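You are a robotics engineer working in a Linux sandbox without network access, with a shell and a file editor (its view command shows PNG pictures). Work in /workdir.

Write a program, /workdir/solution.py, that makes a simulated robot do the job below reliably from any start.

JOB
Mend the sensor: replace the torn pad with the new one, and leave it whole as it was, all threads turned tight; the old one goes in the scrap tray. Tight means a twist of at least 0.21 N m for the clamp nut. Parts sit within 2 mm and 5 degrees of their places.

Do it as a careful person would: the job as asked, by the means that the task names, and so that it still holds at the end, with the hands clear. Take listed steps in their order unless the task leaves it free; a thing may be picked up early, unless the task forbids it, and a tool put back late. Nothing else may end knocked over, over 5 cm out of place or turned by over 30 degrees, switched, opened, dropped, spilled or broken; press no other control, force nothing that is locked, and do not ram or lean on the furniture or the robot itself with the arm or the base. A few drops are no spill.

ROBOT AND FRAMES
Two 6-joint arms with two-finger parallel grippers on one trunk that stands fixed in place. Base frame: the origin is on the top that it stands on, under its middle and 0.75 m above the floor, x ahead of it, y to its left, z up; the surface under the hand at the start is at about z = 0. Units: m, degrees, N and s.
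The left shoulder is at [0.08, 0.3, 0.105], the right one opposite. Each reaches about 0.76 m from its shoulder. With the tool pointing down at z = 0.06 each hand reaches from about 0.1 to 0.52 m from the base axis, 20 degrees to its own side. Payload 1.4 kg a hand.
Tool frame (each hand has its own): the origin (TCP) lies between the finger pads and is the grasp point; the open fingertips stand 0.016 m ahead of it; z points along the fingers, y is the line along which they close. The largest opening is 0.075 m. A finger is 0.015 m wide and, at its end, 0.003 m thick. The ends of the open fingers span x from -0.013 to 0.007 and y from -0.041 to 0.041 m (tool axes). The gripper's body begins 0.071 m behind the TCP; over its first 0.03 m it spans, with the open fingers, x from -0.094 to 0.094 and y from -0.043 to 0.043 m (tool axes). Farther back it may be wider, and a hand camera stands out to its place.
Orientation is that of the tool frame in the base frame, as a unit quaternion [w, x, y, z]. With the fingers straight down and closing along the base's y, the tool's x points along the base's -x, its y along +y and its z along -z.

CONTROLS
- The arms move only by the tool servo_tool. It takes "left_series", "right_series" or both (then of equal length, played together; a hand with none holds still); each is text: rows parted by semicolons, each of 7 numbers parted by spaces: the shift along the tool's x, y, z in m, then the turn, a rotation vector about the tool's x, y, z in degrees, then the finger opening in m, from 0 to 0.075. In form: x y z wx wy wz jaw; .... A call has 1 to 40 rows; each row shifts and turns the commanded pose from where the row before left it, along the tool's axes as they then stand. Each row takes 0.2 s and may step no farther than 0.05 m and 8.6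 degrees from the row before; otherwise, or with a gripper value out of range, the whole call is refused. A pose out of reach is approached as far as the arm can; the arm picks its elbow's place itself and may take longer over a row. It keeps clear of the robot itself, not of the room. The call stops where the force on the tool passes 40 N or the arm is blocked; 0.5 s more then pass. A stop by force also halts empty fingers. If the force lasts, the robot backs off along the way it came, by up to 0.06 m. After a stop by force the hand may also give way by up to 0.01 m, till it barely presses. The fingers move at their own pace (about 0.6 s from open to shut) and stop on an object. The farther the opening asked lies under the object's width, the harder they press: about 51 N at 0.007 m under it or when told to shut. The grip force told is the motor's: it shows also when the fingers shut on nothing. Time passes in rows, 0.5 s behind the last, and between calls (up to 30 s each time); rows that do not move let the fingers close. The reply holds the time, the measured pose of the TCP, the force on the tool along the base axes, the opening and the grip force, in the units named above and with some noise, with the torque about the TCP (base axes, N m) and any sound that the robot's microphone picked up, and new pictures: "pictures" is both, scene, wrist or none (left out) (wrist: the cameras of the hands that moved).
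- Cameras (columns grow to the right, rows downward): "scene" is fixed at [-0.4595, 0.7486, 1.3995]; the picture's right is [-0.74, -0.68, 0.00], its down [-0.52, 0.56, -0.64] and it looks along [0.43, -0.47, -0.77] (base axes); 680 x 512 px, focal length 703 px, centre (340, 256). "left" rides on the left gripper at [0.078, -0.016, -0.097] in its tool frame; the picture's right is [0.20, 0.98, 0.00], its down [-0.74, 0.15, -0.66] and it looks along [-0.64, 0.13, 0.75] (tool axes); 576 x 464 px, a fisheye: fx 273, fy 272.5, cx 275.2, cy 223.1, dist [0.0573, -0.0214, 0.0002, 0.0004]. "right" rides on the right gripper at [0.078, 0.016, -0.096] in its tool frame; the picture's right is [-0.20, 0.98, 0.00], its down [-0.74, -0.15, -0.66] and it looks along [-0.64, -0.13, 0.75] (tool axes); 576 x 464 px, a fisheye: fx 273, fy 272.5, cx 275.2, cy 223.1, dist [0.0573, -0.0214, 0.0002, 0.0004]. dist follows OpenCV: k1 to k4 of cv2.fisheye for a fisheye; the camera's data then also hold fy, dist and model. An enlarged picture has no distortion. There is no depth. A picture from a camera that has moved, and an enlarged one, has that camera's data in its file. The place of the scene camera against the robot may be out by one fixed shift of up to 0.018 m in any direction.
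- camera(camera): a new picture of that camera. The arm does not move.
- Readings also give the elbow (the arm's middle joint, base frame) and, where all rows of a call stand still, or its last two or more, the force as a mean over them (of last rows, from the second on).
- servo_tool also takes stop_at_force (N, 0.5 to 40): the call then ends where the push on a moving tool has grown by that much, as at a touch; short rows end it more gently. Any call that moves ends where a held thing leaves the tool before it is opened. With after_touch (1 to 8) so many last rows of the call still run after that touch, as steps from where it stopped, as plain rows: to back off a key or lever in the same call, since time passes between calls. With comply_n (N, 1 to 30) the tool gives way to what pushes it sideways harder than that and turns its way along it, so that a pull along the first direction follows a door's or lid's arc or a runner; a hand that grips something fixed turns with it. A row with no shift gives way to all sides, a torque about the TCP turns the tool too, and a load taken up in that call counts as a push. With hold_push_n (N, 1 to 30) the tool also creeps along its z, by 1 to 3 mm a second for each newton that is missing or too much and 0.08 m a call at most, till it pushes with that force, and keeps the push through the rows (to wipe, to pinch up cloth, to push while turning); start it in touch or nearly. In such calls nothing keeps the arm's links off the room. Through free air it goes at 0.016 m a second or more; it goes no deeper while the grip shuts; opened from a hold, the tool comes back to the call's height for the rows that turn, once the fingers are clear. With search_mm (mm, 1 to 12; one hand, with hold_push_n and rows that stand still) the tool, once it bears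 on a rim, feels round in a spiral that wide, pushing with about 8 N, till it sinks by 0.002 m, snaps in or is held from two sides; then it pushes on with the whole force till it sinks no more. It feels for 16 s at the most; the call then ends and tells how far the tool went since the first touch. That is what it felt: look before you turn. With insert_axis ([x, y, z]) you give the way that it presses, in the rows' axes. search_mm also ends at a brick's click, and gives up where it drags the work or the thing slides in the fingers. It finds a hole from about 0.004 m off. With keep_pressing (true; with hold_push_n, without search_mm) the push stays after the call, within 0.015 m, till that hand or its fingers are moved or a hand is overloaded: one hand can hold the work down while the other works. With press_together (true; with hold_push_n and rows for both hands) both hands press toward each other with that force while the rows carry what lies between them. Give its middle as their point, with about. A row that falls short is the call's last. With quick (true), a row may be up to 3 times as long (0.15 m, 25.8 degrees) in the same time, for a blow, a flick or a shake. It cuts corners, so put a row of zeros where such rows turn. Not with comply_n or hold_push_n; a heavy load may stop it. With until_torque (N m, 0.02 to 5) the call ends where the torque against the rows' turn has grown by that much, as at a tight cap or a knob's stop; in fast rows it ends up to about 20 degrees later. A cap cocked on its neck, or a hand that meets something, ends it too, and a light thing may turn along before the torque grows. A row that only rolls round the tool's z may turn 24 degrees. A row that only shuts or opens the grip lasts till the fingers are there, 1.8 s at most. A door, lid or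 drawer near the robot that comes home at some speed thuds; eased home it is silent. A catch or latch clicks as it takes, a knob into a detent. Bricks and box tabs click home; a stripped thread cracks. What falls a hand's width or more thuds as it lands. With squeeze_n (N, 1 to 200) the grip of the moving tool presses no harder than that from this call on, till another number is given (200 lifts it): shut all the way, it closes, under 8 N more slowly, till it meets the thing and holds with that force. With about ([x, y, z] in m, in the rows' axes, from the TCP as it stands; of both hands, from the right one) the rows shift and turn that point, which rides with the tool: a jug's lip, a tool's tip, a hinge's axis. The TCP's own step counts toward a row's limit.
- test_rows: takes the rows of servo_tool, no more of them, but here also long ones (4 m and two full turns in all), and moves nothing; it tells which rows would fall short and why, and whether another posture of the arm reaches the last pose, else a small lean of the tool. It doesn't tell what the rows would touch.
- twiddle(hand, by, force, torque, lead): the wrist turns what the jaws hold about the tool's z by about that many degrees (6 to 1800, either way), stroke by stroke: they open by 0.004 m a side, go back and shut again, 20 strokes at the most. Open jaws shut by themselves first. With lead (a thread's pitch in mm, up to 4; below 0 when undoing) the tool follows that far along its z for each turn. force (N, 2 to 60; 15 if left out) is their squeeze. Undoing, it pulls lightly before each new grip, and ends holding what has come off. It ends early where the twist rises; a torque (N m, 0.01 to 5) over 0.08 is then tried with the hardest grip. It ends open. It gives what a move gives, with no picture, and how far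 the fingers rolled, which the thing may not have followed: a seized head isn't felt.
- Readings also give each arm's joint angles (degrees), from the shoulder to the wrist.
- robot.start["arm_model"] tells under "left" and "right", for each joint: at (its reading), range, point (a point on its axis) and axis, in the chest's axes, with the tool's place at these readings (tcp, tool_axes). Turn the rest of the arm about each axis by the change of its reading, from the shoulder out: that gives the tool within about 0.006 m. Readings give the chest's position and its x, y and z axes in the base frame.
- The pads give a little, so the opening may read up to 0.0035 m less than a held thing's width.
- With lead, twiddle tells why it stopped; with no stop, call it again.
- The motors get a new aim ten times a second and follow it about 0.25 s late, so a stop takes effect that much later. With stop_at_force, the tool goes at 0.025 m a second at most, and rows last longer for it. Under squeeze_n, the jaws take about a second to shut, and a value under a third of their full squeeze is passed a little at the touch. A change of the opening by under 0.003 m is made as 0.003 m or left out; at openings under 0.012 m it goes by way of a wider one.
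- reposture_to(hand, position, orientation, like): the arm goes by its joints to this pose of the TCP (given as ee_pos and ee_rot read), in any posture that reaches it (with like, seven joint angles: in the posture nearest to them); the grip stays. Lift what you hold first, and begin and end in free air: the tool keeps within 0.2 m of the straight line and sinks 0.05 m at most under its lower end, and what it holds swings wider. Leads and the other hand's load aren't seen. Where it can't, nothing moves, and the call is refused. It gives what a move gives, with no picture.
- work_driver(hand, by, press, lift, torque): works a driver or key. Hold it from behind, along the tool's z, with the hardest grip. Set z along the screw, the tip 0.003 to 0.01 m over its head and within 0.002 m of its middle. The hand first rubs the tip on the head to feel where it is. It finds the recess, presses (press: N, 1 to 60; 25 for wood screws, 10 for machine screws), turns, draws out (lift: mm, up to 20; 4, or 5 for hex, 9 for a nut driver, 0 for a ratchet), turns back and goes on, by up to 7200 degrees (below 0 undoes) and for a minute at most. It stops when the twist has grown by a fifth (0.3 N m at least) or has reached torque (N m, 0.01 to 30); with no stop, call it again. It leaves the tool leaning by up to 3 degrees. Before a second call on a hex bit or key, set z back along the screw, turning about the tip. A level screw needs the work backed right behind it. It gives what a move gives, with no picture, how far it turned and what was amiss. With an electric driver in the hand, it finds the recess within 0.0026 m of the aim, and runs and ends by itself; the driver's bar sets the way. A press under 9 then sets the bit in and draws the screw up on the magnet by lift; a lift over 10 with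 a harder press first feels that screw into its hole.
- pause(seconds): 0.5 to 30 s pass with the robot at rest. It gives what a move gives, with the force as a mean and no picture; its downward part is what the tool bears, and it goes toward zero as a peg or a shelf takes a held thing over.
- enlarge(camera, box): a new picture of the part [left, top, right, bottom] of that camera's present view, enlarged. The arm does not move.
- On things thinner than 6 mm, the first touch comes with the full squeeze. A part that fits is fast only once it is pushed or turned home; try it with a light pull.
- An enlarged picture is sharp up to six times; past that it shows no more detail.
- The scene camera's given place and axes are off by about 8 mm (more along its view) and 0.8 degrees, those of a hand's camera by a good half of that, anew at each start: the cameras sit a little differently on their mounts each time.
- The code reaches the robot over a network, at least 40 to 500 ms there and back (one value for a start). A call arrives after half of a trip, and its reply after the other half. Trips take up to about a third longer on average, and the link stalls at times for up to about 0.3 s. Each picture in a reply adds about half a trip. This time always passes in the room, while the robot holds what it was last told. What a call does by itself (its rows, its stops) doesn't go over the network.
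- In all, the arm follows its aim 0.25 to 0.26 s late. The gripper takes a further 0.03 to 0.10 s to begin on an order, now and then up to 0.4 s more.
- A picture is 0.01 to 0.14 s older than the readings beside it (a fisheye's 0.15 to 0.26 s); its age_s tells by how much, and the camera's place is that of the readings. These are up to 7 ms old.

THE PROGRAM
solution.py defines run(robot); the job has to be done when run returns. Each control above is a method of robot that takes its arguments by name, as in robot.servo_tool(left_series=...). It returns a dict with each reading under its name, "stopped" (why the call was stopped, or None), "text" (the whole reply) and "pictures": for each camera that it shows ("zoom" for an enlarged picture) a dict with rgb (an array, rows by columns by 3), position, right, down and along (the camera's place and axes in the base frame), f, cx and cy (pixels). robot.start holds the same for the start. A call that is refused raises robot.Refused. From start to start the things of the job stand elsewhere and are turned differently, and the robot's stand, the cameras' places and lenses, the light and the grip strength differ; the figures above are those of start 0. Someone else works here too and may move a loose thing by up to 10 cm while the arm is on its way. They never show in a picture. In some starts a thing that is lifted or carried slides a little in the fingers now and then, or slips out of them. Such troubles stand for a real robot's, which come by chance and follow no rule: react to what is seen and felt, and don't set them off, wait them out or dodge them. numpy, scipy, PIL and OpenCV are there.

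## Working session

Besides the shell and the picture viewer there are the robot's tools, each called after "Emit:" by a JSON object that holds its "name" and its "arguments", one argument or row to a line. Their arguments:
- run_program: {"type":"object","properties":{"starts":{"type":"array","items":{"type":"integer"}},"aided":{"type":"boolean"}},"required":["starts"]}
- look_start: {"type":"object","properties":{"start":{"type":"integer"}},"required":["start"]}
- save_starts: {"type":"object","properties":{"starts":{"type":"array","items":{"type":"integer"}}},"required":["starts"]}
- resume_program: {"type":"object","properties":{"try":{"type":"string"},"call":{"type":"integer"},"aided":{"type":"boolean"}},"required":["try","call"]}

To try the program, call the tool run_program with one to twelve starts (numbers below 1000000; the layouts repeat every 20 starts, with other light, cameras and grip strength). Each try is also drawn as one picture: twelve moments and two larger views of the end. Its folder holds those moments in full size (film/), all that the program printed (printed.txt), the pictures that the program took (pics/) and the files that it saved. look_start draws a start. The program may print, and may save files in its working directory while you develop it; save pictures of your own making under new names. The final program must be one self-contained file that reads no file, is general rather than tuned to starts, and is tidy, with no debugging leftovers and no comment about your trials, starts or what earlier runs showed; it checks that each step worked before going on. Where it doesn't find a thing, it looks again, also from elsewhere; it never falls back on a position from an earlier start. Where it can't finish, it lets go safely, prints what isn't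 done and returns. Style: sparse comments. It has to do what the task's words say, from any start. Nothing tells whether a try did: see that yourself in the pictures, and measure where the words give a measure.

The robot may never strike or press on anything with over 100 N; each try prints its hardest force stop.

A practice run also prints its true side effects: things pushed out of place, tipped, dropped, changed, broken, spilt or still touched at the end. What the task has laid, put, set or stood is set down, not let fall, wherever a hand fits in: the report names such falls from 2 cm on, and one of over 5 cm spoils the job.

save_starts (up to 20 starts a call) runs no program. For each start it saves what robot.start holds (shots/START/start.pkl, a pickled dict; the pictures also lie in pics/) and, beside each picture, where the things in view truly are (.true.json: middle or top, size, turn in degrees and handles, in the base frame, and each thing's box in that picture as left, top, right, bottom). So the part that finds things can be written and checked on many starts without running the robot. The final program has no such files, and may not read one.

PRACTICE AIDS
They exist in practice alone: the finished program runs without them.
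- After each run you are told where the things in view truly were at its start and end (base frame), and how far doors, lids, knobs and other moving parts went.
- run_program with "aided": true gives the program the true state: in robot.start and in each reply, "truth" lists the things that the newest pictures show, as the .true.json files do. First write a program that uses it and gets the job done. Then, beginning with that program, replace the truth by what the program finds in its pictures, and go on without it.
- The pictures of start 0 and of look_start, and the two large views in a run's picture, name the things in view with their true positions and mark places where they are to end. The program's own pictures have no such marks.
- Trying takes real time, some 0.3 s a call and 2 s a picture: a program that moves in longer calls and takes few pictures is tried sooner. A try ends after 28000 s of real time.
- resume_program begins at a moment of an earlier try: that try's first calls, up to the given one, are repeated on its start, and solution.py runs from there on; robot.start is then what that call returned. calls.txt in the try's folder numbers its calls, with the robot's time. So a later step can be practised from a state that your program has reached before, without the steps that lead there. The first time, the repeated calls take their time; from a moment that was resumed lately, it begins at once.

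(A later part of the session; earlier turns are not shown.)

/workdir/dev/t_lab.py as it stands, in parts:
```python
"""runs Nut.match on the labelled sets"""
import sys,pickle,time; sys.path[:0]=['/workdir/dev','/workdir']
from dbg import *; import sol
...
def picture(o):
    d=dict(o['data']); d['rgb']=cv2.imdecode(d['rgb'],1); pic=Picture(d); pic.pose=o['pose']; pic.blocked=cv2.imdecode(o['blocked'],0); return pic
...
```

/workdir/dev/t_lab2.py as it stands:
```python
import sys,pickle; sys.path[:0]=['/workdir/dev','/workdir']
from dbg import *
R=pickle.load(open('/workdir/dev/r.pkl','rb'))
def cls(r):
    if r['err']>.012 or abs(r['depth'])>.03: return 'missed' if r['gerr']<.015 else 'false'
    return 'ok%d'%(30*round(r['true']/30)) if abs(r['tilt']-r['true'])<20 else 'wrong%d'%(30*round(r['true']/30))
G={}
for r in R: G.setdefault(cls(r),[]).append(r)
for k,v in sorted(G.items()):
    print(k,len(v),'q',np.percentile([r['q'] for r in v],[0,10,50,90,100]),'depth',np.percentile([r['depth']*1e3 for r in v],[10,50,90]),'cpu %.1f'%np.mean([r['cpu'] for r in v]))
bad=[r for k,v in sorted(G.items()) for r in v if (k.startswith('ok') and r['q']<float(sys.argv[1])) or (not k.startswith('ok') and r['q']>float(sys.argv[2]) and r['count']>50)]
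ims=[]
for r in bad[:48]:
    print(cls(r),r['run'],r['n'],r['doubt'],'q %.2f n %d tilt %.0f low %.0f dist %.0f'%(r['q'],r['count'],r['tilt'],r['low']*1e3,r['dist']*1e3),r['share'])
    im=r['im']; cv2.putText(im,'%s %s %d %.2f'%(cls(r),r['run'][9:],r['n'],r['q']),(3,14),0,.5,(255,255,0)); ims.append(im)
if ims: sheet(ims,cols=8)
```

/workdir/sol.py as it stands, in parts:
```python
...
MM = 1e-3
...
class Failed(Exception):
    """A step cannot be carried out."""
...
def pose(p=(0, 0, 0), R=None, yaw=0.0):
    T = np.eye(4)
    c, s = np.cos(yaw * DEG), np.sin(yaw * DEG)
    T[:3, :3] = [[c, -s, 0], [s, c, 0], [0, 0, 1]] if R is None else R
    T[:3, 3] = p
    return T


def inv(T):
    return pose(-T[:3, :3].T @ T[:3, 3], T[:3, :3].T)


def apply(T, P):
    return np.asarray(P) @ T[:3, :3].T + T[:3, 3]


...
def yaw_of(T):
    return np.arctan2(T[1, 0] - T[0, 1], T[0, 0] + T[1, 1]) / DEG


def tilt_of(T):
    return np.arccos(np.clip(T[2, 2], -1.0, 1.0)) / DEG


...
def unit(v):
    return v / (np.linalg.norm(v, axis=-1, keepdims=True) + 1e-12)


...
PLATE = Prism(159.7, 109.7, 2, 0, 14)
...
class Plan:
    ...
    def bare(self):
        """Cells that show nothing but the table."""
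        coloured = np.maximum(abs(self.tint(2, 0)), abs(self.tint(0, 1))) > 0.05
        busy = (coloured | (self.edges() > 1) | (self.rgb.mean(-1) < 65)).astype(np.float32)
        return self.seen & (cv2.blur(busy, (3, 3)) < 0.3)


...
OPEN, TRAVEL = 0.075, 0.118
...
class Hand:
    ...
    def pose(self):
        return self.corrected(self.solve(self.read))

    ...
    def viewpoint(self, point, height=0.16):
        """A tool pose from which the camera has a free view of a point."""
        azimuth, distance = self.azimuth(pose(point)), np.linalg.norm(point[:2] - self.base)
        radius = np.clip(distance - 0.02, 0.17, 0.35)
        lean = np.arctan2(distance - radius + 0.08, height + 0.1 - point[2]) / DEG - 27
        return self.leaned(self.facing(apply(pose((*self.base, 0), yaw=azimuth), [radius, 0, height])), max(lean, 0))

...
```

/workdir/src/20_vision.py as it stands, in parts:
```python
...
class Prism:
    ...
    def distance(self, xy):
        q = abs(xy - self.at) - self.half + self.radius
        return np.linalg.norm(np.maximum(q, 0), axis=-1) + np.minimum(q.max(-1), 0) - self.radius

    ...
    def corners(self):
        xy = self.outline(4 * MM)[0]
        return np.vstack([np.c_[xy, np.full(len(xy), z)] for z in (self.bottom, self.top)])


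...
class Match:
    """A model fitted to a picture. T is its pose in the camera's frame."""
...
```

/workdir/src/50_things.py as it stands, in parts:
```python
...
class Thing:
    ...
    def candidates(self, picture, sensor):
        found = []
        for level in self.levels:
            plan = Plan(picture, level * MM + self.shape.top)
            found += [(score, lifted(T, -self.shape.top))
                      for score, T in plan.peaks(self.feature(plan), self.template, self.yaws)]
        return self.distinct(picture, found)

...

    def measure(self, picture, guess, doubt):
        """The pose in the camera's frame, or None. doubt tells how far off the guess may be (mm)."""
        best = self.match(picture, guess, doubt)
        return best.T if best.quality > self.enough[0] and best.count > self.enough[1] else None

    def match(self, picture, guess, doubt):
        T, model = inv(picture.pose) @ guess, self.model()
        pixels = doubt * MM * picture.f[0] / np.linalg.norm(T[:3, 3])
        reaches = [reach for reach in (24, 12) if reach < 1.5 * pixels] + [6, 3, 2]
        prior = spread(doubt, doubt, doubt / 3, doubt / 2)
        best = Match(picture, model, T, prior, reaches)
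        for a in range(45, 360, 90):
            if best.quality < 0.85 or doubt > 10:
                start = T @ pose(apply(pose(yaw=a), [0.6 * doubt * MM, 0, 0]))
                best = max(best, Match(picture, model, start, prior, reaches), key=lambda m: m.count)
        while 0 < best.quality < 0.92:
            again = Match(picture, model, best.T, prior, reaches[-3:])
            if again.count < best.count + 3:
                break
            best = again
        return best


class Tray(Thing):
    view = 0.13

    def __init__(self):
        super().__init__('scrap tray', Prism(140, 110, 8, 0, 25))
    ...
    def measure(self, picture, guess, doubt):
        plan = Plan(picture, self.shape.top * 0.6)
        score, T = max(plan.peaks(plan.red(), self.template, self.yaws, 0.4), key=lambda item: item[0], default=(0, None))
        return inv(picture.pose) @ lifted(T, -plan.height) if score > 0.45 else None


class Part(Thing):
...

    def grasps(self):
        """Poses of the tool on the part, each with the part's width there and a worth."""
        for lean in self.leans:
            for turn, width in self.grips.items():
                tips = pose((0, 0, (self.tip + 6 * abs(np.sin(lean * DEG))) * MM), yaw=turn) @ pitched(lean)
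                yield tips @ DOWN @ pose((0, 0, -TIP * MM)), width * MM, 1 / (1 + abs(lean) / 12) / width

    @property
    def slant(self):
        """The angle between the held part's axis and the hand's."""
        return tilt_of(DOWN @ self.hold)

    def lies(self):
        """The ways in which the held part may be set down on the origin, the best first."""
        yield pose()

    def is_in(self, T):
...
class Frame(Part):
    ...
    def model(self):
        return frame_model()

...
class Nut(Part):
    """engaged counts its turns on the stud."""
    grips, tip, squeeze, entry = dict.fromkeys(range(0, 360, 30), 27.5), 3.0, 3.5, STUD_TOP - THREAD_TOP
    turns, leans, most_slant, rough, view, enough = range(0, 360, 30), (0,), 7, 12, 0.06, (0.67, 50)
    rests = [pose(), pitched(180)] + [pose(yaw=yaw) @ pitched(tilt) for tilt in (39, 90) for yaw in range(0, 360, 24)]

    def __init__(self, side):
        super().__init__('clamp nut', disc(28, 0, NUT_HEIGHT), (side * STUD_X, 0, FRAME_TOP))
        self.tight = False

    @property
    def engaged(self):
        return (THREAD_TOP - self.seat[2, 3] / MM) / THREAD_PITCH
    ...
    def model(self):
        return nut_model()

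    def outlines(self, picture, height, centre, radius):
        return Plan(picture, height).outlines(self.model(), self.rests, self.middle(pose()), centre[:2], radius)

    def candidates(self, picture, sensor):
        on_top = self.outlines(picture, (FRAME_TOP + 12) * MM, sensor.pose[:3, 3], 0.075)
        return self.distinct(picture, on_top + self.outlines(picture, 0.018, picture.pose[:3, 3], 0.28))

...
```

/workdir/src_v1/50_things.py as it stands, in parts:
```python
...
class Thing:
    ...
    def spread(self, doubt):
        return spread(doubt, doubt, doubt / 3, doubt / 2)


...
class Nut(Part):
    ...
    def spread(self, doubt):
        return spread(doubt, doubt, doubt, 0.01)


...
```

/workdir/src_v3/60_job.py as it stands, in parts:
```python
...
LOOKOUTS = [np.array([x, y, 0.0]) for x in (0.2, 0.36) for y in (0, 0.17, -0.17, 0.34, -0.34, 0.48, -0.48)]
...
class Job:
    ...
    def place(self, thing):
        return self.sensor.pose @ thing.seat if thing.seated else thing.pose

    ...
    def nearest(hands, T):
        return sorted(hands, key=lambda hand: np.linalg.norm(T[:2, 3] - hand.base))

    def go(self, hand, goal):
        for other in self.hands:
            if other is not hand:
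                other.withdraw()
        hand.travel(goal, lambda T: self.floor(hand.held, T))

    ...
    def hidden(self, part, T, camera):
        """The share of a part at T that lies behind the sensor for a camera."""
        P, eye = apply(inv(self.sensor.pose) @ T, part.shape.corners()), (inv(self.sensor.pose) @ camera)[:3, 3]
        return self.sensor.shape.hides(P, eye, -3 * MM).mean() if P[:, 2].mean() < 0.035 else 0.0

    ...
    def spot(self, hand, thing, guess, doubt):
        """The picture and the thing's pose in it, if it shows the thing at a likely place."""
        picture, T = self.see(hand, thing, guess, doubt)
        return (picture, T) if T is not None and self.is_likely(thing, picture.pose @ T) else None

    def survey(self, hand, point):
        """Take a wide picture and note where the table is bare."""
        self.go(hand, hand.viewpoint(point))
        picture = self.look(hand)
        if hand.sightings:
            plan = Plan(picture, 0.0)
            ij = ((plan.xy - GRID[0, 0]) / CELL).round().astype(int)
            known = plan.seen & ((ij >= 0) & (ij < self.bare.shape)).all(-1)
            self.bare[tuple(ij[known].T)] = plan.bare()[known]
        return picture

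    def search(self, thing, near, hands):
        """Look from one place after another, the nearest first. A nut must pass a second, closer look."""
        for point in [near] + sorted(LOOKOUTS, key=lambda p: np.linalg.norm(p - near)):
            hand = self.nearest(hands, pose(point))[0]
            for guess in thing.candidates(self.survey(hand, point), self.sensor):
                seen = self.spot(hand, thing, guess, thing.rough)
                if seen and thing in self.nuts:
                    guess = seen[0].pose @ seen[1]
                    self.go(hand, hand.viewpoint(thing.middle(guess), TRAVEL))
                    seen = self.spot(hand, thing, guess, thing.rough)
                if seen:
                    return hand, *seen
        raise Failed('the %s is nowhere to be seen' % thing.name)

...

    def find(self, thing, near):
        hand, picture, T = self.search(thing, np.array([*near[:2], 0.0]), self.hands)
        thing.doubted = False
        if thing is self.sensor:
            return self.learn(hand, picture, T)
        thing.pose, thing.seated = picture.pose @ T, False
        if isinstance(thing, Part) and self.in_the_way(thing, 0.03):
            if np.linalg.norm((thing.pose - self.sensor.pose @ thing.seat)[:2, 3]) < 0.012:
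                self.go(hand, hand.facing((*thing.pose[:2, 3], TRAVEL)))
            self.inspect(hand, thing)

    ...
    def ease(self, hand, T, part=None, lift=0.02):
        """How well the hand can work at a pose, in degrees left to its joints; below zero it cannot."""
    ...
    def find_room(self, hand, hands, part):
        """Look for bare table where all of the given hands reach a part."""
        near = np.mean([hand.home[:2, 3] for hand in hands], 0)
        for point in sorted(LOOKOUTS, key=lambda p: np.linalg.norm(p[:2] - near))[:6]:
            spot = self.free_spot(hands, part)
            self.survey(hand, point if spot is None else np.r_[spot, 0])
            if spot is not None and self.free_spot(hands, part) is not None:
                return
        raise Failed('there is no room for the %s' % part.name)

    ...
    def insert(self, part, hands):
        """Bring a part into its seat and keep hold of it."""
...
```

```bash
cd /workdir; cat > /tmp/e5.py <<'E'
import sys; sys.path.insert(0,'/workdir/dev'); from ed import F
with F('50_things.py') as f:
    f.rep("for tilt in (39, 90) for yaw in range(0, 360, 24)]","for tilt in (39, 90) for yaw in range(0, 360, 20)]")
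    f.cut("    def match(self, picture, guess, doubt):\n        \"\"\"A loose","    @property\n    def tipped",'''    def measure(self, picture, guess, doubt):
        """Less is asked of a match that bears out a close guess."""
        match = self.match(picture, guess, doubt)
        T = picture.pose @ match.T
        expected = doubt < self.rough and np.linalg.norm(self.middle(T) - self.middle(guess)) < 0.01 and tilt_of(inv(guess) @ T) < 20
        return match.T if match.quality > (0.52 if expected else 0.67) and match.count > 50 else None

    def match(self, picture, guess, doubt):
        """A loose nut may lie otherwise than guessed. Its turn about its own axis stays that of the guess."""
        def better(best, middle, turns, reaches):
            starts = [inv(picture.pose) @ pose(middle) @ turn @ pose(-self.middle(pose())) for turn in turns]
            others = sorted((Match(picture, self.model(), T, spread(6, 6, 6, 1), reaches) for T in starts), key=lambda m: m.score)
            others += [Match(picture, self.model(), other.T, spread(4, 4, 10, 1), (8, 5, 3, 2)) for other in others[-5:]]
            return max([best] + others, key=lambda m: m.score + 0.01 * (m is best))

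        best, middle = super().match(picture, guess, doubt), self.middle(guess)
        if self.seated:
            return best
        if best.score < 0.7:
            found = sorted(self.outlines(picture, middle[2], middle, 0.012 + doubt * MM), key=lambda item: item[0])
            middle = np.mean([self.middle(T) for _, T in found[-6:]] or [middle], 0)
            best = better(best, middle, self.rests, (24, 16, 8, 2))
        best = better(best, self.middle(picture.pose @ best.T), self.rests if best.score < 0.7 else self.rests[:2], (16, 8, 4, 2))
        best.T = best.T @ pose(yaw=-yaw_of(inv(guess) @ picture.pose @ best.T))
        return best

''')
    f.rep("    turns, leans, most_slant, rough, view, enough = range(0, 360, 30), (0,), 7, 12, 0.06, (0.67, 50)","    turns, leans, most_slant, rough, view = range(0, 360, 30), (0,), 7, 12, 0.06")
with F('60_job.py') as f:
    f.rep('''    def survey(self, hand, point):
        """Take a wide picture and note where the table is bare."""
        self.go(hand, hand.viewpoint(point))
''','''    def survey(self, hand, view):
        """Take a wide picture and note where the table is bare."""
        self.go(hand, view)
''')
    f.rep("self.survey(hand, point if spot is None else np.r_[spot, 0])","self.survey(hand, hand.viewpoint(point if spot is None else np.r_[spot, 0]))")
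    f.cut('''    def search(self, thing, near, hands):''','''    def find(self, thing, near):''','''    def views(self, hand, point, height):
        """Poses that show a point from the front and from either side."""
        front = hand.viewpoint(point, height)
        return [front] + [T for T in (front @ pose(yaw=-75), front @ pose(yaw=75)) if self.ease(hand, T, lift=0.0) > 0]

    def search(self, thing, near, hands):
        """Look from one place after another, the nearest first."""
        for point in [near] + sorted(LOOKOUTS, key=lambda p: np.linalg.norm(p - near)):
            hand = self.nearest(hands, pose(point))[0]
            for view in self.views(hand, point, 0.14) if point is near and isinstance(thing, Part) else [hand.viewpoint(point)]:
                for guess in thing.candidates(self.survey(hand, view), self.sensor):
                    seen = self.spot(hand, thing, guess, thing.rough)
                    if seen and thing in self.nuts:
                        seen = self.confirm(hand, thing, seen[0].pose @ seen[1])
                    if seen:
                        return hand, *seen
        raise Failed('the %s is nowhere to be seen' % thing.name)

    def confirm(self, hand, nut, T):
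        """What seems to be a nut must show at the same place in a closer view of its face."""
        def worth(view):
            camera = view @ hand.mount
            return min(abs(unit((camera - T)[:3, 3]) @ T[:3, 2]), 0.6) - self.hidden(nut, T, camera)
        self.go(hand, max(self.views(hand, nut.middle(T), TRAVEL), key=worth))
        seen = self.spot(hand, nut, T, nut.rough)
        return seen if seen and np.linalg.norm(nut.middle(seen[0].pose @ seen[1]) - nut.middle(T)) < 0.016 else None

    def is_likely(self, thing, T):
        """Rule out the other nut, and pictures of a part, which seem to lie far off, afloat or under the table."""
        if not isinstance(thing, Part):
            return True
        if thing in self.nuts and (T[0, 3] > 0.48 or any(
                nut is not thing and np.linalg.norm((self.place(nut) - T)[:2, 3]) < 0.017 for nut in self.nuts)):
            return False
        P = apply(inv(self.sensor.pose) @ T, thing.shape.corners())
        return -0.018 < P[:, 2].min() < (0.085 if PLATE.distance(P[:, :2]).min() < 0 else 0.03)

''')
E
python /tmp/e5.py; dev/build.sh; OMP_NUM_THREADS=1 python dev/t_lab.py; python dev/t_lab2.py .70 .67 | cut -c1-130
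```

```text
595
Still running in the background as job /tmp/bash_jobs.1000/9d5baa2fbaa0 (pid 6796).
```

```bash
cat /tmp/bash_jobs.1000/9d5baa2fbaa0/stdout /tmp/bash_jobs.1000/9d5baa2fbaa0/stderr | cut -c1-130; cd /workdir
```

```text
595
false 140 q [0.24 0.35 0.49 0.62 0.97] depth [-163.41  -28.04   83.93] cpu 4.5
missed 12 q [0.36 0.37 0.58 0.92 1.  ] depth [-38.34  58.3   72.05] cpu 3.6
ok0 247 q [0.85 0.91 0.95 1.   1.  ] depth [-4.91 -3.17 -0.95] cpu 0.7
ok180 113 q [0.66 0.73 0.86 0.96 1.  ] depth [-3.4   0.4   3.35] cpu 2.3
ok30 4 q [0.9  0.9  0.9  0.96 0.98] depth [-5.12  0.89  4.96] cpu 2.0
ok90 70 q [0.57 0.61 0.84 0.94 0.97] depth [-6.42  1.83  5.12] cpu 3.7
false 019_start8 330 12 q 0.86 n 144 tilt 33 low -15 dist 392 [1.    nan 0.98 0.12 0.98 0.92  nan]
false 020_start8 294 12 q 0.94 n 111 tilt 47 low -12 dist 292 [0.9   nan 0.95 1.   0.95  nan  nan]
false 020_start8 309 12 q 0.97 n 162 tilt 44 low -23 dist 394 [1.    nan 1.   0.78 1.   1.    nan]
ok180 019_start6 328 8 q 0.66 n 120 tilt 179 low -1 dist 158 [0.8  0.86 0.7  0.53 0.53 0.67 0.62]
ok180 019_start6 329 20 q 0.70 n 126 tilt 178 low -1 dist 160 [0.85 0.89 0.52 0.62 0.62 0.58 0.88]
ok90 020_start4 397 12 q 0.69 n 59 tilt 89 low 4 dist 253 [ nan 0.14 0.67 0.96  nan 1.   0.17]
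ok90 020_start8 279 12 q 0.57 n 50 tilt 94 low 3 dist 264 [ nan 0.5  0.7  0.48  nan 0.58 0.5 ]
ok90 020_start15 192 8 q 0.60 n 104 tilt 91 low -2 dist 166 [0.9  0.54 0.33 0.59 0.59 0.42 0.62]
ok90 020_start15 193 20 q 0.59 n 103 tilt 91 low -4 dist 168 [0.9  0.5  0.44 0.6  0.6  0.17 0.38]
ok90 020_start15 217 12 q 0.61 n 82 tilt 90 low 2 dist 338 [1.   0.45 0.   0.59 0.59 0.83 0.75]
ok90 020_start15 238 8 q 0.60 n 103 tilt 92 low -5 dist 170 [0.9  0.54 0.5  0.55 0.55 0.17 0.88]
ok90 020_start15 239 20 q 0.59 n 101 tilt 91 low -5 dist 170 [0.9  0.64 0.5  0.52 0.52 0.17 0.5 ]
ok90 020_start15 284 8 q 0.63 n 110 tilt 91 low -4 dist 168 [0.9  0.57 0.81 0.55 0.55 0.08 0.75]
ok90 020_start15 285 20 q 0.60 n 103 tilt 92 low -5 dist 169 [0.95 0.71 0.5  0.52 0.52 0.08 0.5 ]
ok90 020_start15 355 12 q 0.60 n 79 tilt 90 low 3 dist 338 [1.   0.41 0.   0.57 0.57 0.83 0.75]
ok90 020_start15 467 12 q 0.67 n 131 tilt 90 low -1 dist 352 [1.   0.79 0.04 0.64 0.64 1.   0.5 ]
```

Emit:
{"name": "run_program", "arguments": {
  "starts": [1,4,8,13,15,10],
  "aided": true
}}

```text
start 1: the program ran to its end; ended at 971 s after 475 calls; force stops 0; side effects: none; picture: runs/021_start1/film.png
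truly, at the start (base frame, m): touch sensor middle [0.265, 0.044, 0.032], turned -73.0 degrees; pad middle [0.337, 0.244, 0.017], turned 40.0 degrees; clamp frame middle [0.265, 0.044, 0.052], turned -73.0 degrees; clamp nut middle [0.252, 0.087, 0.063], turned -73.0 degrees; clamp nut middle [0.279, 0.0, 0.063], turned -73.0 degrees; torn pad middle [0.265, 0.044, 0.052], turned -73.0 degrees; scrap top [0.369, -0.233, 0.004], turned -106.0 degrees; kitting board middle [0.373, 0.248, 0.004], turned -90.0 degrees; scrap tray middle [0.369, -0.233, 0.013], turned -106.0 degrees; small white box middle [0.531, 0.401, 0.034], turned -90.0 degrees; leaflet middle [0.565, 0.089, 0.133], turned -91.0 degrees; violet test lamp middle [0.486, -0.536, 0.042], turned 142.0 degrees; test lamp switch middle [0.467, -0.561, 0.03], turned to 7.0 degrees (shut -7.0, open 7.0); tracker power switch middle [0.495, -0.7, 0.051], turned to -7.0 degrees (shut -7.0, open 7.0); mailer box lid middle [0.79, -0.097, 0.075], turned to -0.0 degrees (shut 0.0, open 125.0)
truly, at the end (base frame, m): touch sensor middle [0.266, 0.044, 0.032], turned -73.0 degrees; pad middle [0.337, 0.245, 0.017], turned 40.0 degrees; clamp frame middle [0.266, 0.044, 0.052], turned -73.0 degrees; clamp nut middle [0.125, 0.112, 0.008], turned -88.0 degrees; clamp nut middle [0.279, 0.0, 0.063], turned -73.0 degrees; torn pad middle [0.266, 0.044, 0.052], turned -73.0 degrees; scrap top [0.369, -0.233, 0.004], turned -106.0 degrees; grey lead middle [0.126, -0.644, 0.011]; kitting board middle [0.373, 0.249, 0.004], turned -90.0 degrees; scrap tray middle [0.369, -0.233, 0.013], turned -106.0 degrees; test lamp switch middle [0.467, -0.561, 0.03], turned to 7.0 degrees (shut -7.0, open 7.0); grey plug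 middle [0.028, -0.62, 0.015], turned -90.0 degrees; violet test lamp middle [0.486, -0.536, 0.042], turned 142.0 degrees; grey plug middle [0.028, -0.668, 0.015], turned -90.0 degrees; yellow lead middle [0.125, -0.738, 0.011]; small white box middle [0.531, 0.401, 0.034], turned -90.0 degrees
truly, parts that move: test lamp switch turns from -7 (shut) to 7 (open) degrees: 7 at the start, 7 to 7 on the way, 7 at the end; tracker power switch turns from -7 (shut) to 7 (open) degrees: -7 at the start, -7 to -7 on the way, -7 at the end; mailer box lid turns from 0 (shut) to 125 (open) degrees: -0 at the start, -0 to -0 on the way, -0 at the end; log key slides from 0 (shut) to 5 (open) mm: -0 at the start, -0 to -0 on the way, -0 at the end; table scale tare button slides from 0 (shut) to 2 (open) mm: -0 at the start, -0 to -0 on the way, -0 at the end

start 4: the program ran to its end; ended at 1001 s after 492 calls; force stops 1, the hardest at 57 N; side effects: none; picture: runs/021_start4/film.png
truly, at the start (base frame, m): touch sensor middle [0.214, 0.164, 0.032], turned -100.0 degrees; pad middle [0.311, 0.461, 0.009], turned -9.0 degrees; clamp frame middle [0.214, 0.164, 0.052], turned -100.0 degrees; clamp nut middle [0.222, 0.21, 0.063], turned -100.0 degrees; clamp nut middle [0.206, 0.119, 0.063], turned -100.0 degrees; torn pad middle [0.214, 0.164, 0.052], turned -100.0 degrees; scrap top [0.322, -0.265, 0.004], turned -83.0 degrees; kitting board middle [0.385, 0.35, 0.004], turned -107.0 degrees; scrap tray middle [0.322, -0.265, 0.013], turned -83.0 degrees; small white box middle [0.531, 0.451, 0.034], turned -90.0 degrees; violet test lamp middle [0.486, -0.486, 0.042], turned 142.0 degrees; test lamp switch middle [0.467, -0.511,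 0.03], turned to 7.0 degrees (shut -7.0, open 7.0); leaflet middle [0.539, -0.023, 0.133], turned -95.0 degrees; tracker power switch middle [0.495, -0.65, 0.051], turned to -7.0 degrees (shut -7.0, open 7.0); grey lead middle [0.126, -0.594, 0.011]; log key middle [0.495, -0.7, 0.048], slid to -0.0 (shut 0.0, open 0.005)
truly, at the end (base frame, m): touch sensor middle [0.215, 0.165, 0.032], turned -100.0 degrees; pad middle [0.311, 0.461, 0.009], turned -9.0 degrees; clamp frame middle [0.215, 0.165, 0.052], turned -100.0 degrees; clamp nut middle [0.228, -0.016, 0.008], turned 121.0 degrees; clamp nut middle [0.207, 0.119, 0.063], turned -100.0 degrees; torn pad middle [0.215, 0.165, 0.052], turned -100.0 degrees; scrap top [0.322, -0.265, 0.004], turned -83.0 degrees; grey lead middle [0.126, -0.594, 0.011]; scrap tray middle [0.322, -0.265, 0.013], turned -83.0 degrees; kitting board middle [0.387, 0.349, 0.004], turned -106.0 degrees; grey plug middle [0.028, -0.57, 0.015], turned -90.0 degrees; test lamp switch middle [0.467, -0.511, 0.03], turned to 7.0 degrees (shut -7.0, open 7.0); grey plug middle [0.028, -0.618, 0.015], turned -90.0 degrees; violet test lamp middle [0.486, -0.486, 0.042], turned 142.0 degrees; yellow lead middle [0.125, -0.688, 0.011]; yellow plug middle [0.028, -0.664, 0.015], turned -90.0 degrees
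truly, parts that move: test lamp switch turns from -7 (shut) to 7 (open) degrees: 7 at the start, 7 to 7 on the way, 7 at the end; tracker power switch turns from -7 (shut) to 7 (open) degrees: -7 at the start, -7 to -7 on the way, -7 at the end; log key slides from 0 (shut) to 5 (open) mm: -0 at the start, -0 to -0 on the way, -0 at the end; table scale tare button slides from 0 (shut) to 2 (open) mm: -0 at the start, -0 to -0 on the way, -0 at the end

start 8: the program ran to its end; ended at 870 s after 444 calls; force stops 0; side effects: none; picture: runs/021_start8/film.png
truly, at the start (base frame, m): touch sensor middle [0.304, -0.062, 0.032], turned -71.0 degrees; pad middle [0.4, 0.158, 0.016], turned -72.0 degrees; clamp frame middle [0.304, -0.062, 0.052], turned -71.0 degrees; clamp nut middle [0.289, -0.018, 0.063], turned -71.0 degrees; clamp nut middle [0.319, -0.105, 0.063], turned -71.0 degrees; torn pad middle [0.304, -0.062, 0.052], turned -71.0 degrees; scrap top [0.351, -0.289, 0.004], turned -92.0 degrees; scrap tray middle [0.351, -0.289, 0.013], turned -92.0 degrees; kitting board middle [0.331, 0.225, 0.004], turned -84.0 degrees; small white box middle [0.531, 0.351, 0.034], turned -90.0 degrees; leaflet middle [0.546, -0.112, 0.133], turned -95.0 degrees; violet test lamp middle [0.486, -0.586, 0.042], turned 142.0 degrees; test lamp switch middle [0.467, -0.611, 0.03], turned to 7.0 degrees (shut -7.0, open 7.0); table scale tare button middle [0.244, 0.62, 0.019], slid to -0.0 (shut 0.0, open 0.002); table scale middle [0.33, 0.675, 0.009], turned -90.0 degrees; mailer box lid middle [0.79, -0.147, 0.075], turned to -0.0 degrees (shut 0.0, open 125.0)
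truly, at the end (base frame, m): touch sensor middle [0.304, -0.062, 0.032], turned -71.0 degrees; pad middle [0.403, 0.158, 0.016], turned -73.0 degrees; clamp frame middle [0.304, -0.062, 0.052], turned -71.0 degrees; clamp nut middle [0.133, -0.086, 0.008], turned -120.0 degrees; clamp nut middle [0.319, -0.105, 0.063], turned -71.0 degrees; torn pad middle [0.304, -0.062, 0.052], turned -71.0 degrees; scrap top [0.351, -0.289, 0.004], turned -92.0 degrees; scrap tray middle [0.351, -0.289, 0.013], turned -92.0 degrees; kitting board middle [0.333, 0.225, 0.004], turned -83.0 degrees; grey lead middle [0.126, -0.694, 0.011]; test lamp switch middle [0.467, -0.611, 0.03], turned to 7.0 degrees (shut -7.0, open 7.0); grey plug middle [0.028, -0.67, 0.015], turned -90.0 degrees; violet test lamp middle [0.486, -0.586, 0.042], turned 142.0 degrees; small white box middle [0.531, 0.351, 0.034], turned -90.0 degrees; grey plug middle [0.028, -0.718, 0.015], turned -90.0 degrees; yellow lead middle [0.125, -0.788, 0.011]
truly, parts that move: test lamp switch turns from -7 (shut) to 7 (open) degrees: 7 at the start, 7 to 7 on the way, 7 at the end; table scale tare button slides from 0 (shut) to 2 (open) mm: -0 at the start, -0 to -0 on the way, -0 at the end; mailer box lid turns from 0 (shut) to 125 (open) degrees: -0 at the start, -0 to -0 on the way, -0 at the end; tracker power switch turns from -7 (shut) to 7 (open) degrees: -7 at the start, -7 to -7 on the way, -7 at the end

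start 13: the program ran to its end; ended at 1274 s after 677 calls; force stops 0; side effects: none; picture: runs/021_start13/film.png
truly, at the start (base frame, m): touch sensor middle [0.378, -0.008, 0.032], turned -102.0 degrees; pad middle [0.299, 0.254, 0.017], turned -100.0 degrees; clamp frame middle [0.378, -0.008, 0.052], turned -102.0 degrees; clamp nut middle [0.387, 0.037, 0.063], turned -102.0 degrees; clamp nut middle [0.368, -0.053, 0.063], turned -102.0 degrees; torn pad middle [0.378, -0.008, 0.052], turned -102.0 degrees; scrap top [0.406, -0.413, 0.004], turned -102.0 degrees; small white box middle [0.531, 0.301, 0.034], turned -90.0 degrees; scrap tray middle [0.406, -0.413, 0.013], turned -102.0 degrees; kitting board middle [0.306, 0.2, 0.004], turned -108.0 degrees; leaflet middle [0.575, -0.1, 0.133], turned -90.0 degrees; table scale tare button middle [0.244, 0.57, 0.019], slid to -0.0 (shut 0.0, open 0.002); table scale middle [0.33, 0.625, 0.009], turned -90.0 degrees; violet test lamp middle [0.486, -0.636, 0.042], turned 142.0 degrees; test lamp switch middle [0.467, -0.661, 0.03], turned to 7.0 degrees (shut -7.0, open 7.0); mailer box lid middle [0.79, -0.197, 0.075], turned to -0.0 degrees (shut 0.0, open 125.0)
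truly, at the end (base frame, m): touch sensor middle [0.378, -0.008, 0.032], turned -102.0 degrees; pad middle [0.304, 0.244, 0.017], turned -98.0 degrees; clamp frame middle [0.378, -0.008, 0.052], turned -102.0 degrees; clamp nut middle [0.345, -0.149, 0.008], turned -45.0 degrees; clamp nut middle [0.368, -0.053, 0.063], turned -102.0 degrees; torn pad middle [0.378, -0.008, 0.052], turned -102.0 degrees; scrap top [0.406, -0.413, 0.004], turned -102.0 degrees; scrap tray middle [0.406, -0.413, 0.013], turned -102.0 degrees; table scale middle [0.33, 0.625, 0.009], turned -90.0 degrees; kitting board middle [0.313, 0.19, 0.004], turned -107.0 degrees; small white box middle [0.531, 0.301, 0.034], turned -90.0 degrees; grey lead middle [0.126, -0.744, 0.011]; grey plug middle [0.028, -0.72, 0.015], turned -90.0 degrees; test lamp switch middle [0.467, -0.661, 0.03], turned to 7.0 degrees (shut -7.0, open 7.0); violet test lamp middle [0.486, -0.636, 0.042], turned 142.0 degrees; grey plug middle [0.028, -0.768, 0.015], turned -90.0 degrees
truly, parts that move: table scale tare button slides from 0 (shut) to 2 (open) mm: -0 at the start, -0 to -0 on the way, -0 at the end; test lamp switch turns from -7 (shut) to 7 (open) degrees: 7 at the start, 7 to 7 on the way, 7 at the end; mailer box lid turns from 0 (shut) to 125 (open) degrees: -0 at the start, -0 to -0 on the way, -0 at the end

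start 15: the program ran to its end; ended at 885 s after 369 calls; force stops 0; side effects: none; picture: runs/021_start15/film.png
truly, at the start (base frame, m): touch sensor middle [0.235, 0.011, 0.032], turned -65.0 degrees; pad middle [0.287, 0.405, 0.016], turned -14.0 degrees; clamp frame middle [0.235, 0.012, 0.052], turned -65.0 degrees; clamp nut middle [0.216, 0.053, 0.063], turned -65.0 degrees; clamp nut middle [0.254, -0.03, 0.063], turned -65.0 degrees; torn pad middle [0.235, 0.011, 0.052], turned -65.0 degrees; scrap top [0.325, -0.217, 0.004], turned -103.0 degrees; scrap tray middle [0.325, -0.217, 0.013], turned -103.0 degrees; kitting board middle [0.254, 0.312, 0.004], turned -68.0 degrees; leaflet middle [0.494, 0.122, 0.133], turned -92.0 degrees; small white box middle [0.481, 0.451, 0.034], turned -90.0 degrees; violet test lamp middle [0.436, -0.486, 0.042], turned 142.0 degrees; test lamp switch middle [0.417, -0.511, 0.03], turned to 7.0 degrees (shut -7.0, open 7.0); tracker power switch middle [0.445, -0.65, 0.051], turned to -7.0 degrees (shut -7.0, open 7.0); blue marker box middle [0.665, -0.57, 0.034], turned -102.0 degrees; log key middle [0.445, -0.7, 0.048], slid to -0.0 (shut 0.0, open 0.005)
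truly, at the end (base frame, m): touch sensor middle [0.235, 0.012, 0.032], turned -65.0 degrees; pad middle [0.287, 0.405, 0.016], turned -14.0 degrees; clamp frame middle [0.235, 0.012, 0.052], turned -65.0 degrees; clamp nut middle [0.181, 0.096, 0.008], turned 0.0 degrees; clamp nut middle [0.254, -0.03, 0.063], turned -65.0 degrees; torn pad middle [0.235, 0.012, 0.052], turned -65.0 degrees; scrap top [0.325, -0.217, 0.004], turned -103.0 degrees; kitting board middle [0.254, 0.312, 0.004], turned -68.0 degrees; grey lead middle [0.076, -0.594, 0.011]; test lamp switch middle [0.417, -0.511, 0.03], turned to 7.0 degrees (shut -7.0, open 7.0); violet test lamp middle [0.436, -0.486, 0.042], turned 142.0 degrees; scrap tray middle [0.325, -0.217, 0.013], turned -103.0 degrees; small white box middle [0.481, 0.451, 0.034], turned -90.0 degrees; grey plug middle [-0.022, -0.57, 0.015], turned -90.0 degrees; yellow lead middle [0.075, -0.688, 0.011]; grey plug middle [-0.022, -0.618, 0.015], turned -90.0 degrees
truly, parts that move: test lamp switch turns from -7 (shut) to 7 (open) degrees: 7 at the start, 7 to 7 on the way, 7 at the end; tracker power switch turns from -7 (shut) to 7 (open) degrees: -7 at the start, -7 to -7 on the way, -7 at the end; log key slides from 0 (shut) to 5 (open) mm: -0 at the start, -0 to -0 on the way, -0 at the end; table scale tare button slides from 0 (shut) to 2 (open) mm: -0 at the start, -0 to -0 on the way, -0 at the end

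start 10: the program ran to its end; ended at 954 s after 466 calls; force stops 0; side effects: none; picture: runs/021_start10/film.png
truly, at the start (base frame, m): touch sensor middle [0.279, 0.006, 0.032], turned -32.0 degrees; pad middle [0.278, 0.362, 0.017], turned -130.0 degrees; clamp frame middle [0.279, 0.006, 0.052], turned -32.0 degrees; clamp nut middle [0.24, 0.03, 0.063], turned -32.0 degrees; clamp nut middle [0.318, -0.018, 0.063], turned -32.0 degrees; torn pad middle [0.279, 0.006, 0.052], turned -32.0 degrees; scrap top [0.346, -0.21, 0.004], turned -106.0 degrees; kitting board middle [0.294, 0.311, 0.004], turned -124.0 degrees; scrap tray middle [0.346, -0.21, 0.013], turned -106.0 degrees; small white box middle [0.481, 0.451, 0.034], turned -90.0 degrees; leaflet middle [0.519, 0.127, 0.133], turned -91.0 degrees; violet test lamp middle [0.436, -0.486, 0.042], turned 142.0 degrees; test lamp switch middle [0.417, -0.511, 0.03], turned to 7.0 degrees (shut -7.0, open 7.0); tracker power switch middle [0.445, -0.65, 0.051], turned to -7.0 degrees (shut -7.0, open 7.0); blue marker box middle [0.665, -0.57, 0.034], turned -102.0 degrees; log key middle [0.445, -0.7, 0.048], slid to -0.0 (shut 0.0, open 0.005)
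truly, at the end (base frame, m): touch sensor middle [0.279, 0.006, 0.032], turned -32.0 degrees; pad middle [0.267, 0.358, 0.017], turned -131.0 degrees; clamp frame middle [0.279, 0.006, 0.052], turned -32.0 degrees; clamp nut middle [0.358, 0.149, 0.008], turned 19.0 degrees; clamp nut middle [0.318, -0.018, 0.063], turned -32.0 degrees; torn pad middle [0.279, 0.006, 0.052], turned -32.0 degrees; scrap top [0.34, -0.216, 0.004], turned -106.0 degrees; kitting board middle [0.282, 0.307, 0.004], turned -125.0 degrees; test lamp switch middle [0.417, -0.511, 0.03], turned to 7.0 degrees (shut -7.0, open 7.0); violet test lamp middle [0.436, -0.486, 0.042], turned 142.0 degrees; grey lead middle [0.076, -0.594, 0.011]; scrap tray middle [0.34, -0.216, 0.013], turned -106.0 degrees; small white box middle [0.481, 0.451, 0.034], turned -90.0 degrees; tracker power switch middle [0.445, -0.65, 0.051], turned to -7.0 degrees (shut -7.0, open 7.0); grey plug middle [-0.022, -0.57, 0.015], turned -90.0 degrees; yellow lead middle [0.075, -0.688, 0.011]
truly, parts that move: test lamp switch turns from -7 (shut) to 7 (open) degrees: 7 at the start, 7 to 7 on the way, 7 at the end; tracker power switch turns from -7 (shut) to 7 (open) degrees: -7 at the start, -7 to -7 on the way, -7 at the end; log key slides from 0 (shut) to 5 (open) mm: -0 at the start, -0 to -0 on the way, -0 at the end; calibration key slides from 0 (shut) to 5 (open) mm: -0 at the start, -0 to -0 on the way, -0 at the end; table scale tare button slides from 0 (shut) to 2 (open) mm: -0 at the start, -0 to -0 on the way, -0 at the end; record key slides from 0 (shut) to 5 (open) mm: -0 at the start, -0 to -0 on the way, -0 at the end; mailer box lid turns from 0 (shut) to 125 (open) degrees: -0 at the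 start, -0 to -0 on the way, -0 at the end
```

```bash
cd /workdir; cp -r src src_v4; for s in 1 4 8 13 15 10; do echo "## $s"; grep -E "RECOV|TRUTH|Looking|FAILED|Gave|mended|Error" runs/021_start$s/out.txt | sed -e 's/), (.*//' | cut -c1-120; done
```

```text
## 1
 142  270.1 TRUTH [([0.141, 0.024, 0.008], 0
 149  289.4 === RECOVERED in 19 s [146.9 32.9 0.7 y0.0 t0.9]
 150  289.4 TRUTH [([0.141, 0.024, 0.008], 0
 165  315.0 TRUTH [([0.135, 0.342, 0.014], 90
 207  432.4 === RECOVERED in 117 s [135.5 123.2 2.9 y-179.6 t1.1]
 208  432.4 TRUTH [([0.128, 0.116, 0.008], 0
 224  473.5 TRUTH [([0.379, 0.148, 0.008], 180
 296  608.1 === RECOVERED in 135 s [173.5 -57.1 1.3 y-90.4 t0.4]
 297  608.1 TRUTH [([0.171, -0.065, 0.008], 0
 314  639.2 TRUTH [([0.153, 0.015, 0.008], 180
Looking again: the left hand met something
 403  805.9 === RECOVERED in 167 s [176.5 -59.5 1.2 y-0.2 t9.2]
 404  805.9 TRUTH [([0.173, -0.065, 0.008], 0
 418  831.3 TRUTH [([0.051, 0.108, 0.014], 90)]
 470  961.6 === RECOVERED in 130 s [131.3 122.0 1.4 y90.3 t1.2]
 471  961.6 TRUTH [([0.125, 0.112, 0.008], 0
## 4
 143  271.5 TRUTH [([0.266, 0.205, 0.023], 0
 188  366.1 === RECOVERED in 95 s [180.8 20.5 2.1 y-59.8 t0.5]
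 189  366.1 TRUTH [([0.172, 0.017, 0.008], 0
 205  397.1 TRUTH [([0.189, 0.008, 0.008], 0
 212  415.5 === RECOVERED in 18 s [199.4 11.4 2.7 y0.0 t0.9]
 213  415.5 TRUTH [([0.189, 0.008, 0.008], 0
 229  442.5 TRUTH [([0.246, 0.256, 0.014], 90
Looking again: the left arm was stopped: stopped in row 20 (left hand): the force on the tool passed its limit at 57 N (
 287  609.3 === RECOVERED in 167 s [242.3 323.2 -0.3 y-59.0 t1.0]
 288  609.3 TRUTH [([0.229, 0.314, 0.008], 0
 306  647.1 TRUTH [([0.284, 0.327, 0.008], 180
 398  807.2 === RECOVERED in 160 s [178.5 18.0 1.2 y-90.2 t0.2]
 399  807.2 TRUTH [([0.172, 0.011, 0.008], 0
 416  844.0 TRUTH [([0.19, 0.295, 0.008], 180
 487  987.5 === RECOVERED in 144 s [237.1 -8.6 -1.6 y89.0 t0.5]
 488  987.5 TRUTH [([0.228, -0.016, 0.008], 0
## 8
 141  285.1 TRUTH [([0.256, -0.055, 0.023], 0
 184  368.4 === RECOVERED in 83 s [156.2 90.2 1.1 y-30.6 t0.6]
 185  368.4 TRUTH [([0.16, 0.088, 0.008], 0
 197  392.1 TRUTH [([0.148, 0.132, 0.008], 180
 276  528.7 === RECOVERED in 137 s [175.5 -103.2 3.8 y-151.1 t0.6]
 277  528.7 TRUTH [([0.179, -0.108, 0.008], 0
 297  577.0 TRUTH [([0.273, -0.019, 0.063], 0
 337  650.1 === RECOVERED in 73 s [184.0 -101.2 -0.1 y89.2 t0.6]
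 338  650.1 TRUTH [([0.186, -0.102, 0.008], 0
 355  683.7 TRUTH [([0.2, -0.105, 0.014], 90
 417  812.0 === RECOVERED in 128 s [174.6 -65.1 0.2 y29.0 t0.3]
 418  812.0 TRUTH [([0.177, -0.068, 0.008], 0
 433  843.8 TRUTH [([0.133, -0.086, 0.008], 0
 440  861.7 === RECOVERED in 18 s [131.6 -84.9 -0.1 y-0.0 t0.9]
 441  861.7 TRUTH [([0.133, -0.086, 0.008], 0
## 13
 286  421.1 TRUTH [([0.34, 0.033, 0.023], 0
 334  512.1 === RECOVERED in 91 s [361.8 -148.9 -1.9 y90.6 t0.7]
 335  512.1 TRUTH [([0.357, -0.154, 0.008], 0
 353  546.1 TRUTH [([0.394, -0.206, 0.008], 180
Looking again: the clamp nut is not where it was
 444  757.9 === RECOVERED in 212 s [304.6 -145.0 -0.8 y-0.3 t1.0]
 445  757.9 TRUTH [([0.299, -0.148, 0.008], 0
 459  790.4 TRUTH [([0.268, 0.039, 0.008], 0
 466  812.6 === RECOVERED in 22 s [270.7 42.4 -0.0 y0.0 t0.6]
 467  812.6 TRUTH [([0.268, 0.039, 0.008], 0
 481  844.9 TRUTH [([0.236, 0.032, 0.008], 180
Looking again: the fingers did not close on the clamp nut
 575 1061.2 === RECOVERED in 216 s [367.4 -160.2 -0.9 y120.4 t1.7]
 576 1061.2 TRUTH [([0.366, -0.166, 0.008], 0
 595 1097.4 TRUTH [([0.137, 0.173, 0.008], 180
 672 1258.0 === RECOVERED in 161 s [350.6 -143.3 2.1 y29.9 t0.3]
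 673 1258.0 TRUTH [([0.345, -0.149, 0.008], 0
## 15
 141  272.4 TRUTH [([0.235, 0.098, 0.023], 0
 181  344.4 === RECOVERED in 72 s [213.3 154.7 -0.1 y60.2 t0.1]
 182  344.4 TRUTH [([0.215, 0.152, 0.008], 0
 197  373.0 TRUTH [([0.181, 0.096, 0.008], 180
Looking again: the left hand met something
Looking again: the left hand met something
Looking again: the left hand met something
Looking again: the left hand met something
Looking again: the left hand met something
Looking again: the left hand met something
Looking again: the left hand met something
Looking again: the left hand met something
Looking again: the left hand met something
Looking again: the left hand met something
Looking again: the left hand met something
Looking again: the left hand met something
Looking again: the left hand met something
Looking again: the left hand met something
Looking again: the left hand met something
Looking again: the left hand met something
FAILED: too many
 365  874.3 TRUTH [([0.181, 0.096, 0.008], 180
## 10
 136  259.3 TRUTH [([0.262, 0.073, 0.023], 0
 179  327.6 === RECOVERED in 68 s [354.6 130.7 -0.2 y-150.2 t0.7]
 180  327.6 TRUTH [([0.359, 0.136, 0.008], 0
 192  353.0 TRUTH [([0.362, 0.137, 0.008], 0
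 199  371.4 === RECOVERED in 18 s [357.6 131.1 -0.3 y0.0 t0.6]
 200  371.4 TRUTH [([0.362, 0.137, 0.008], 0
 215  398.9 TRUTH [([0.295, 0.132, 0.008], 180
 290  536.3 === RECOVERED in 137 s [204.8 -102.4 4.3 y-119.8 t1.5]
 291  536.3 TRUTH [([0.215, -0.095, 0.008], 0
 307  568.0 TRUTH [([0.161, -0.037, 0.008], 180
Looking again: the left hand met something
 362  672.7 === RECOVERED in 105 s [215.9 -138.3 -0.4 y-2.8 t2.2]
 363  672.7 TRUTH [([0.232, -0.131, 0.008], 0
 377  705.4 TRUTH [([0.211, 0.045, 0.023], 0
Looking again: the clamp nut slipped out of the fingers
 461  944.5 === RECOVERED in 239 s [352.5 139.0 3.2 y-60.3 t1.0]
 462  944.5 TRUTH [([0.358, 0.149, 0.008], 0
```

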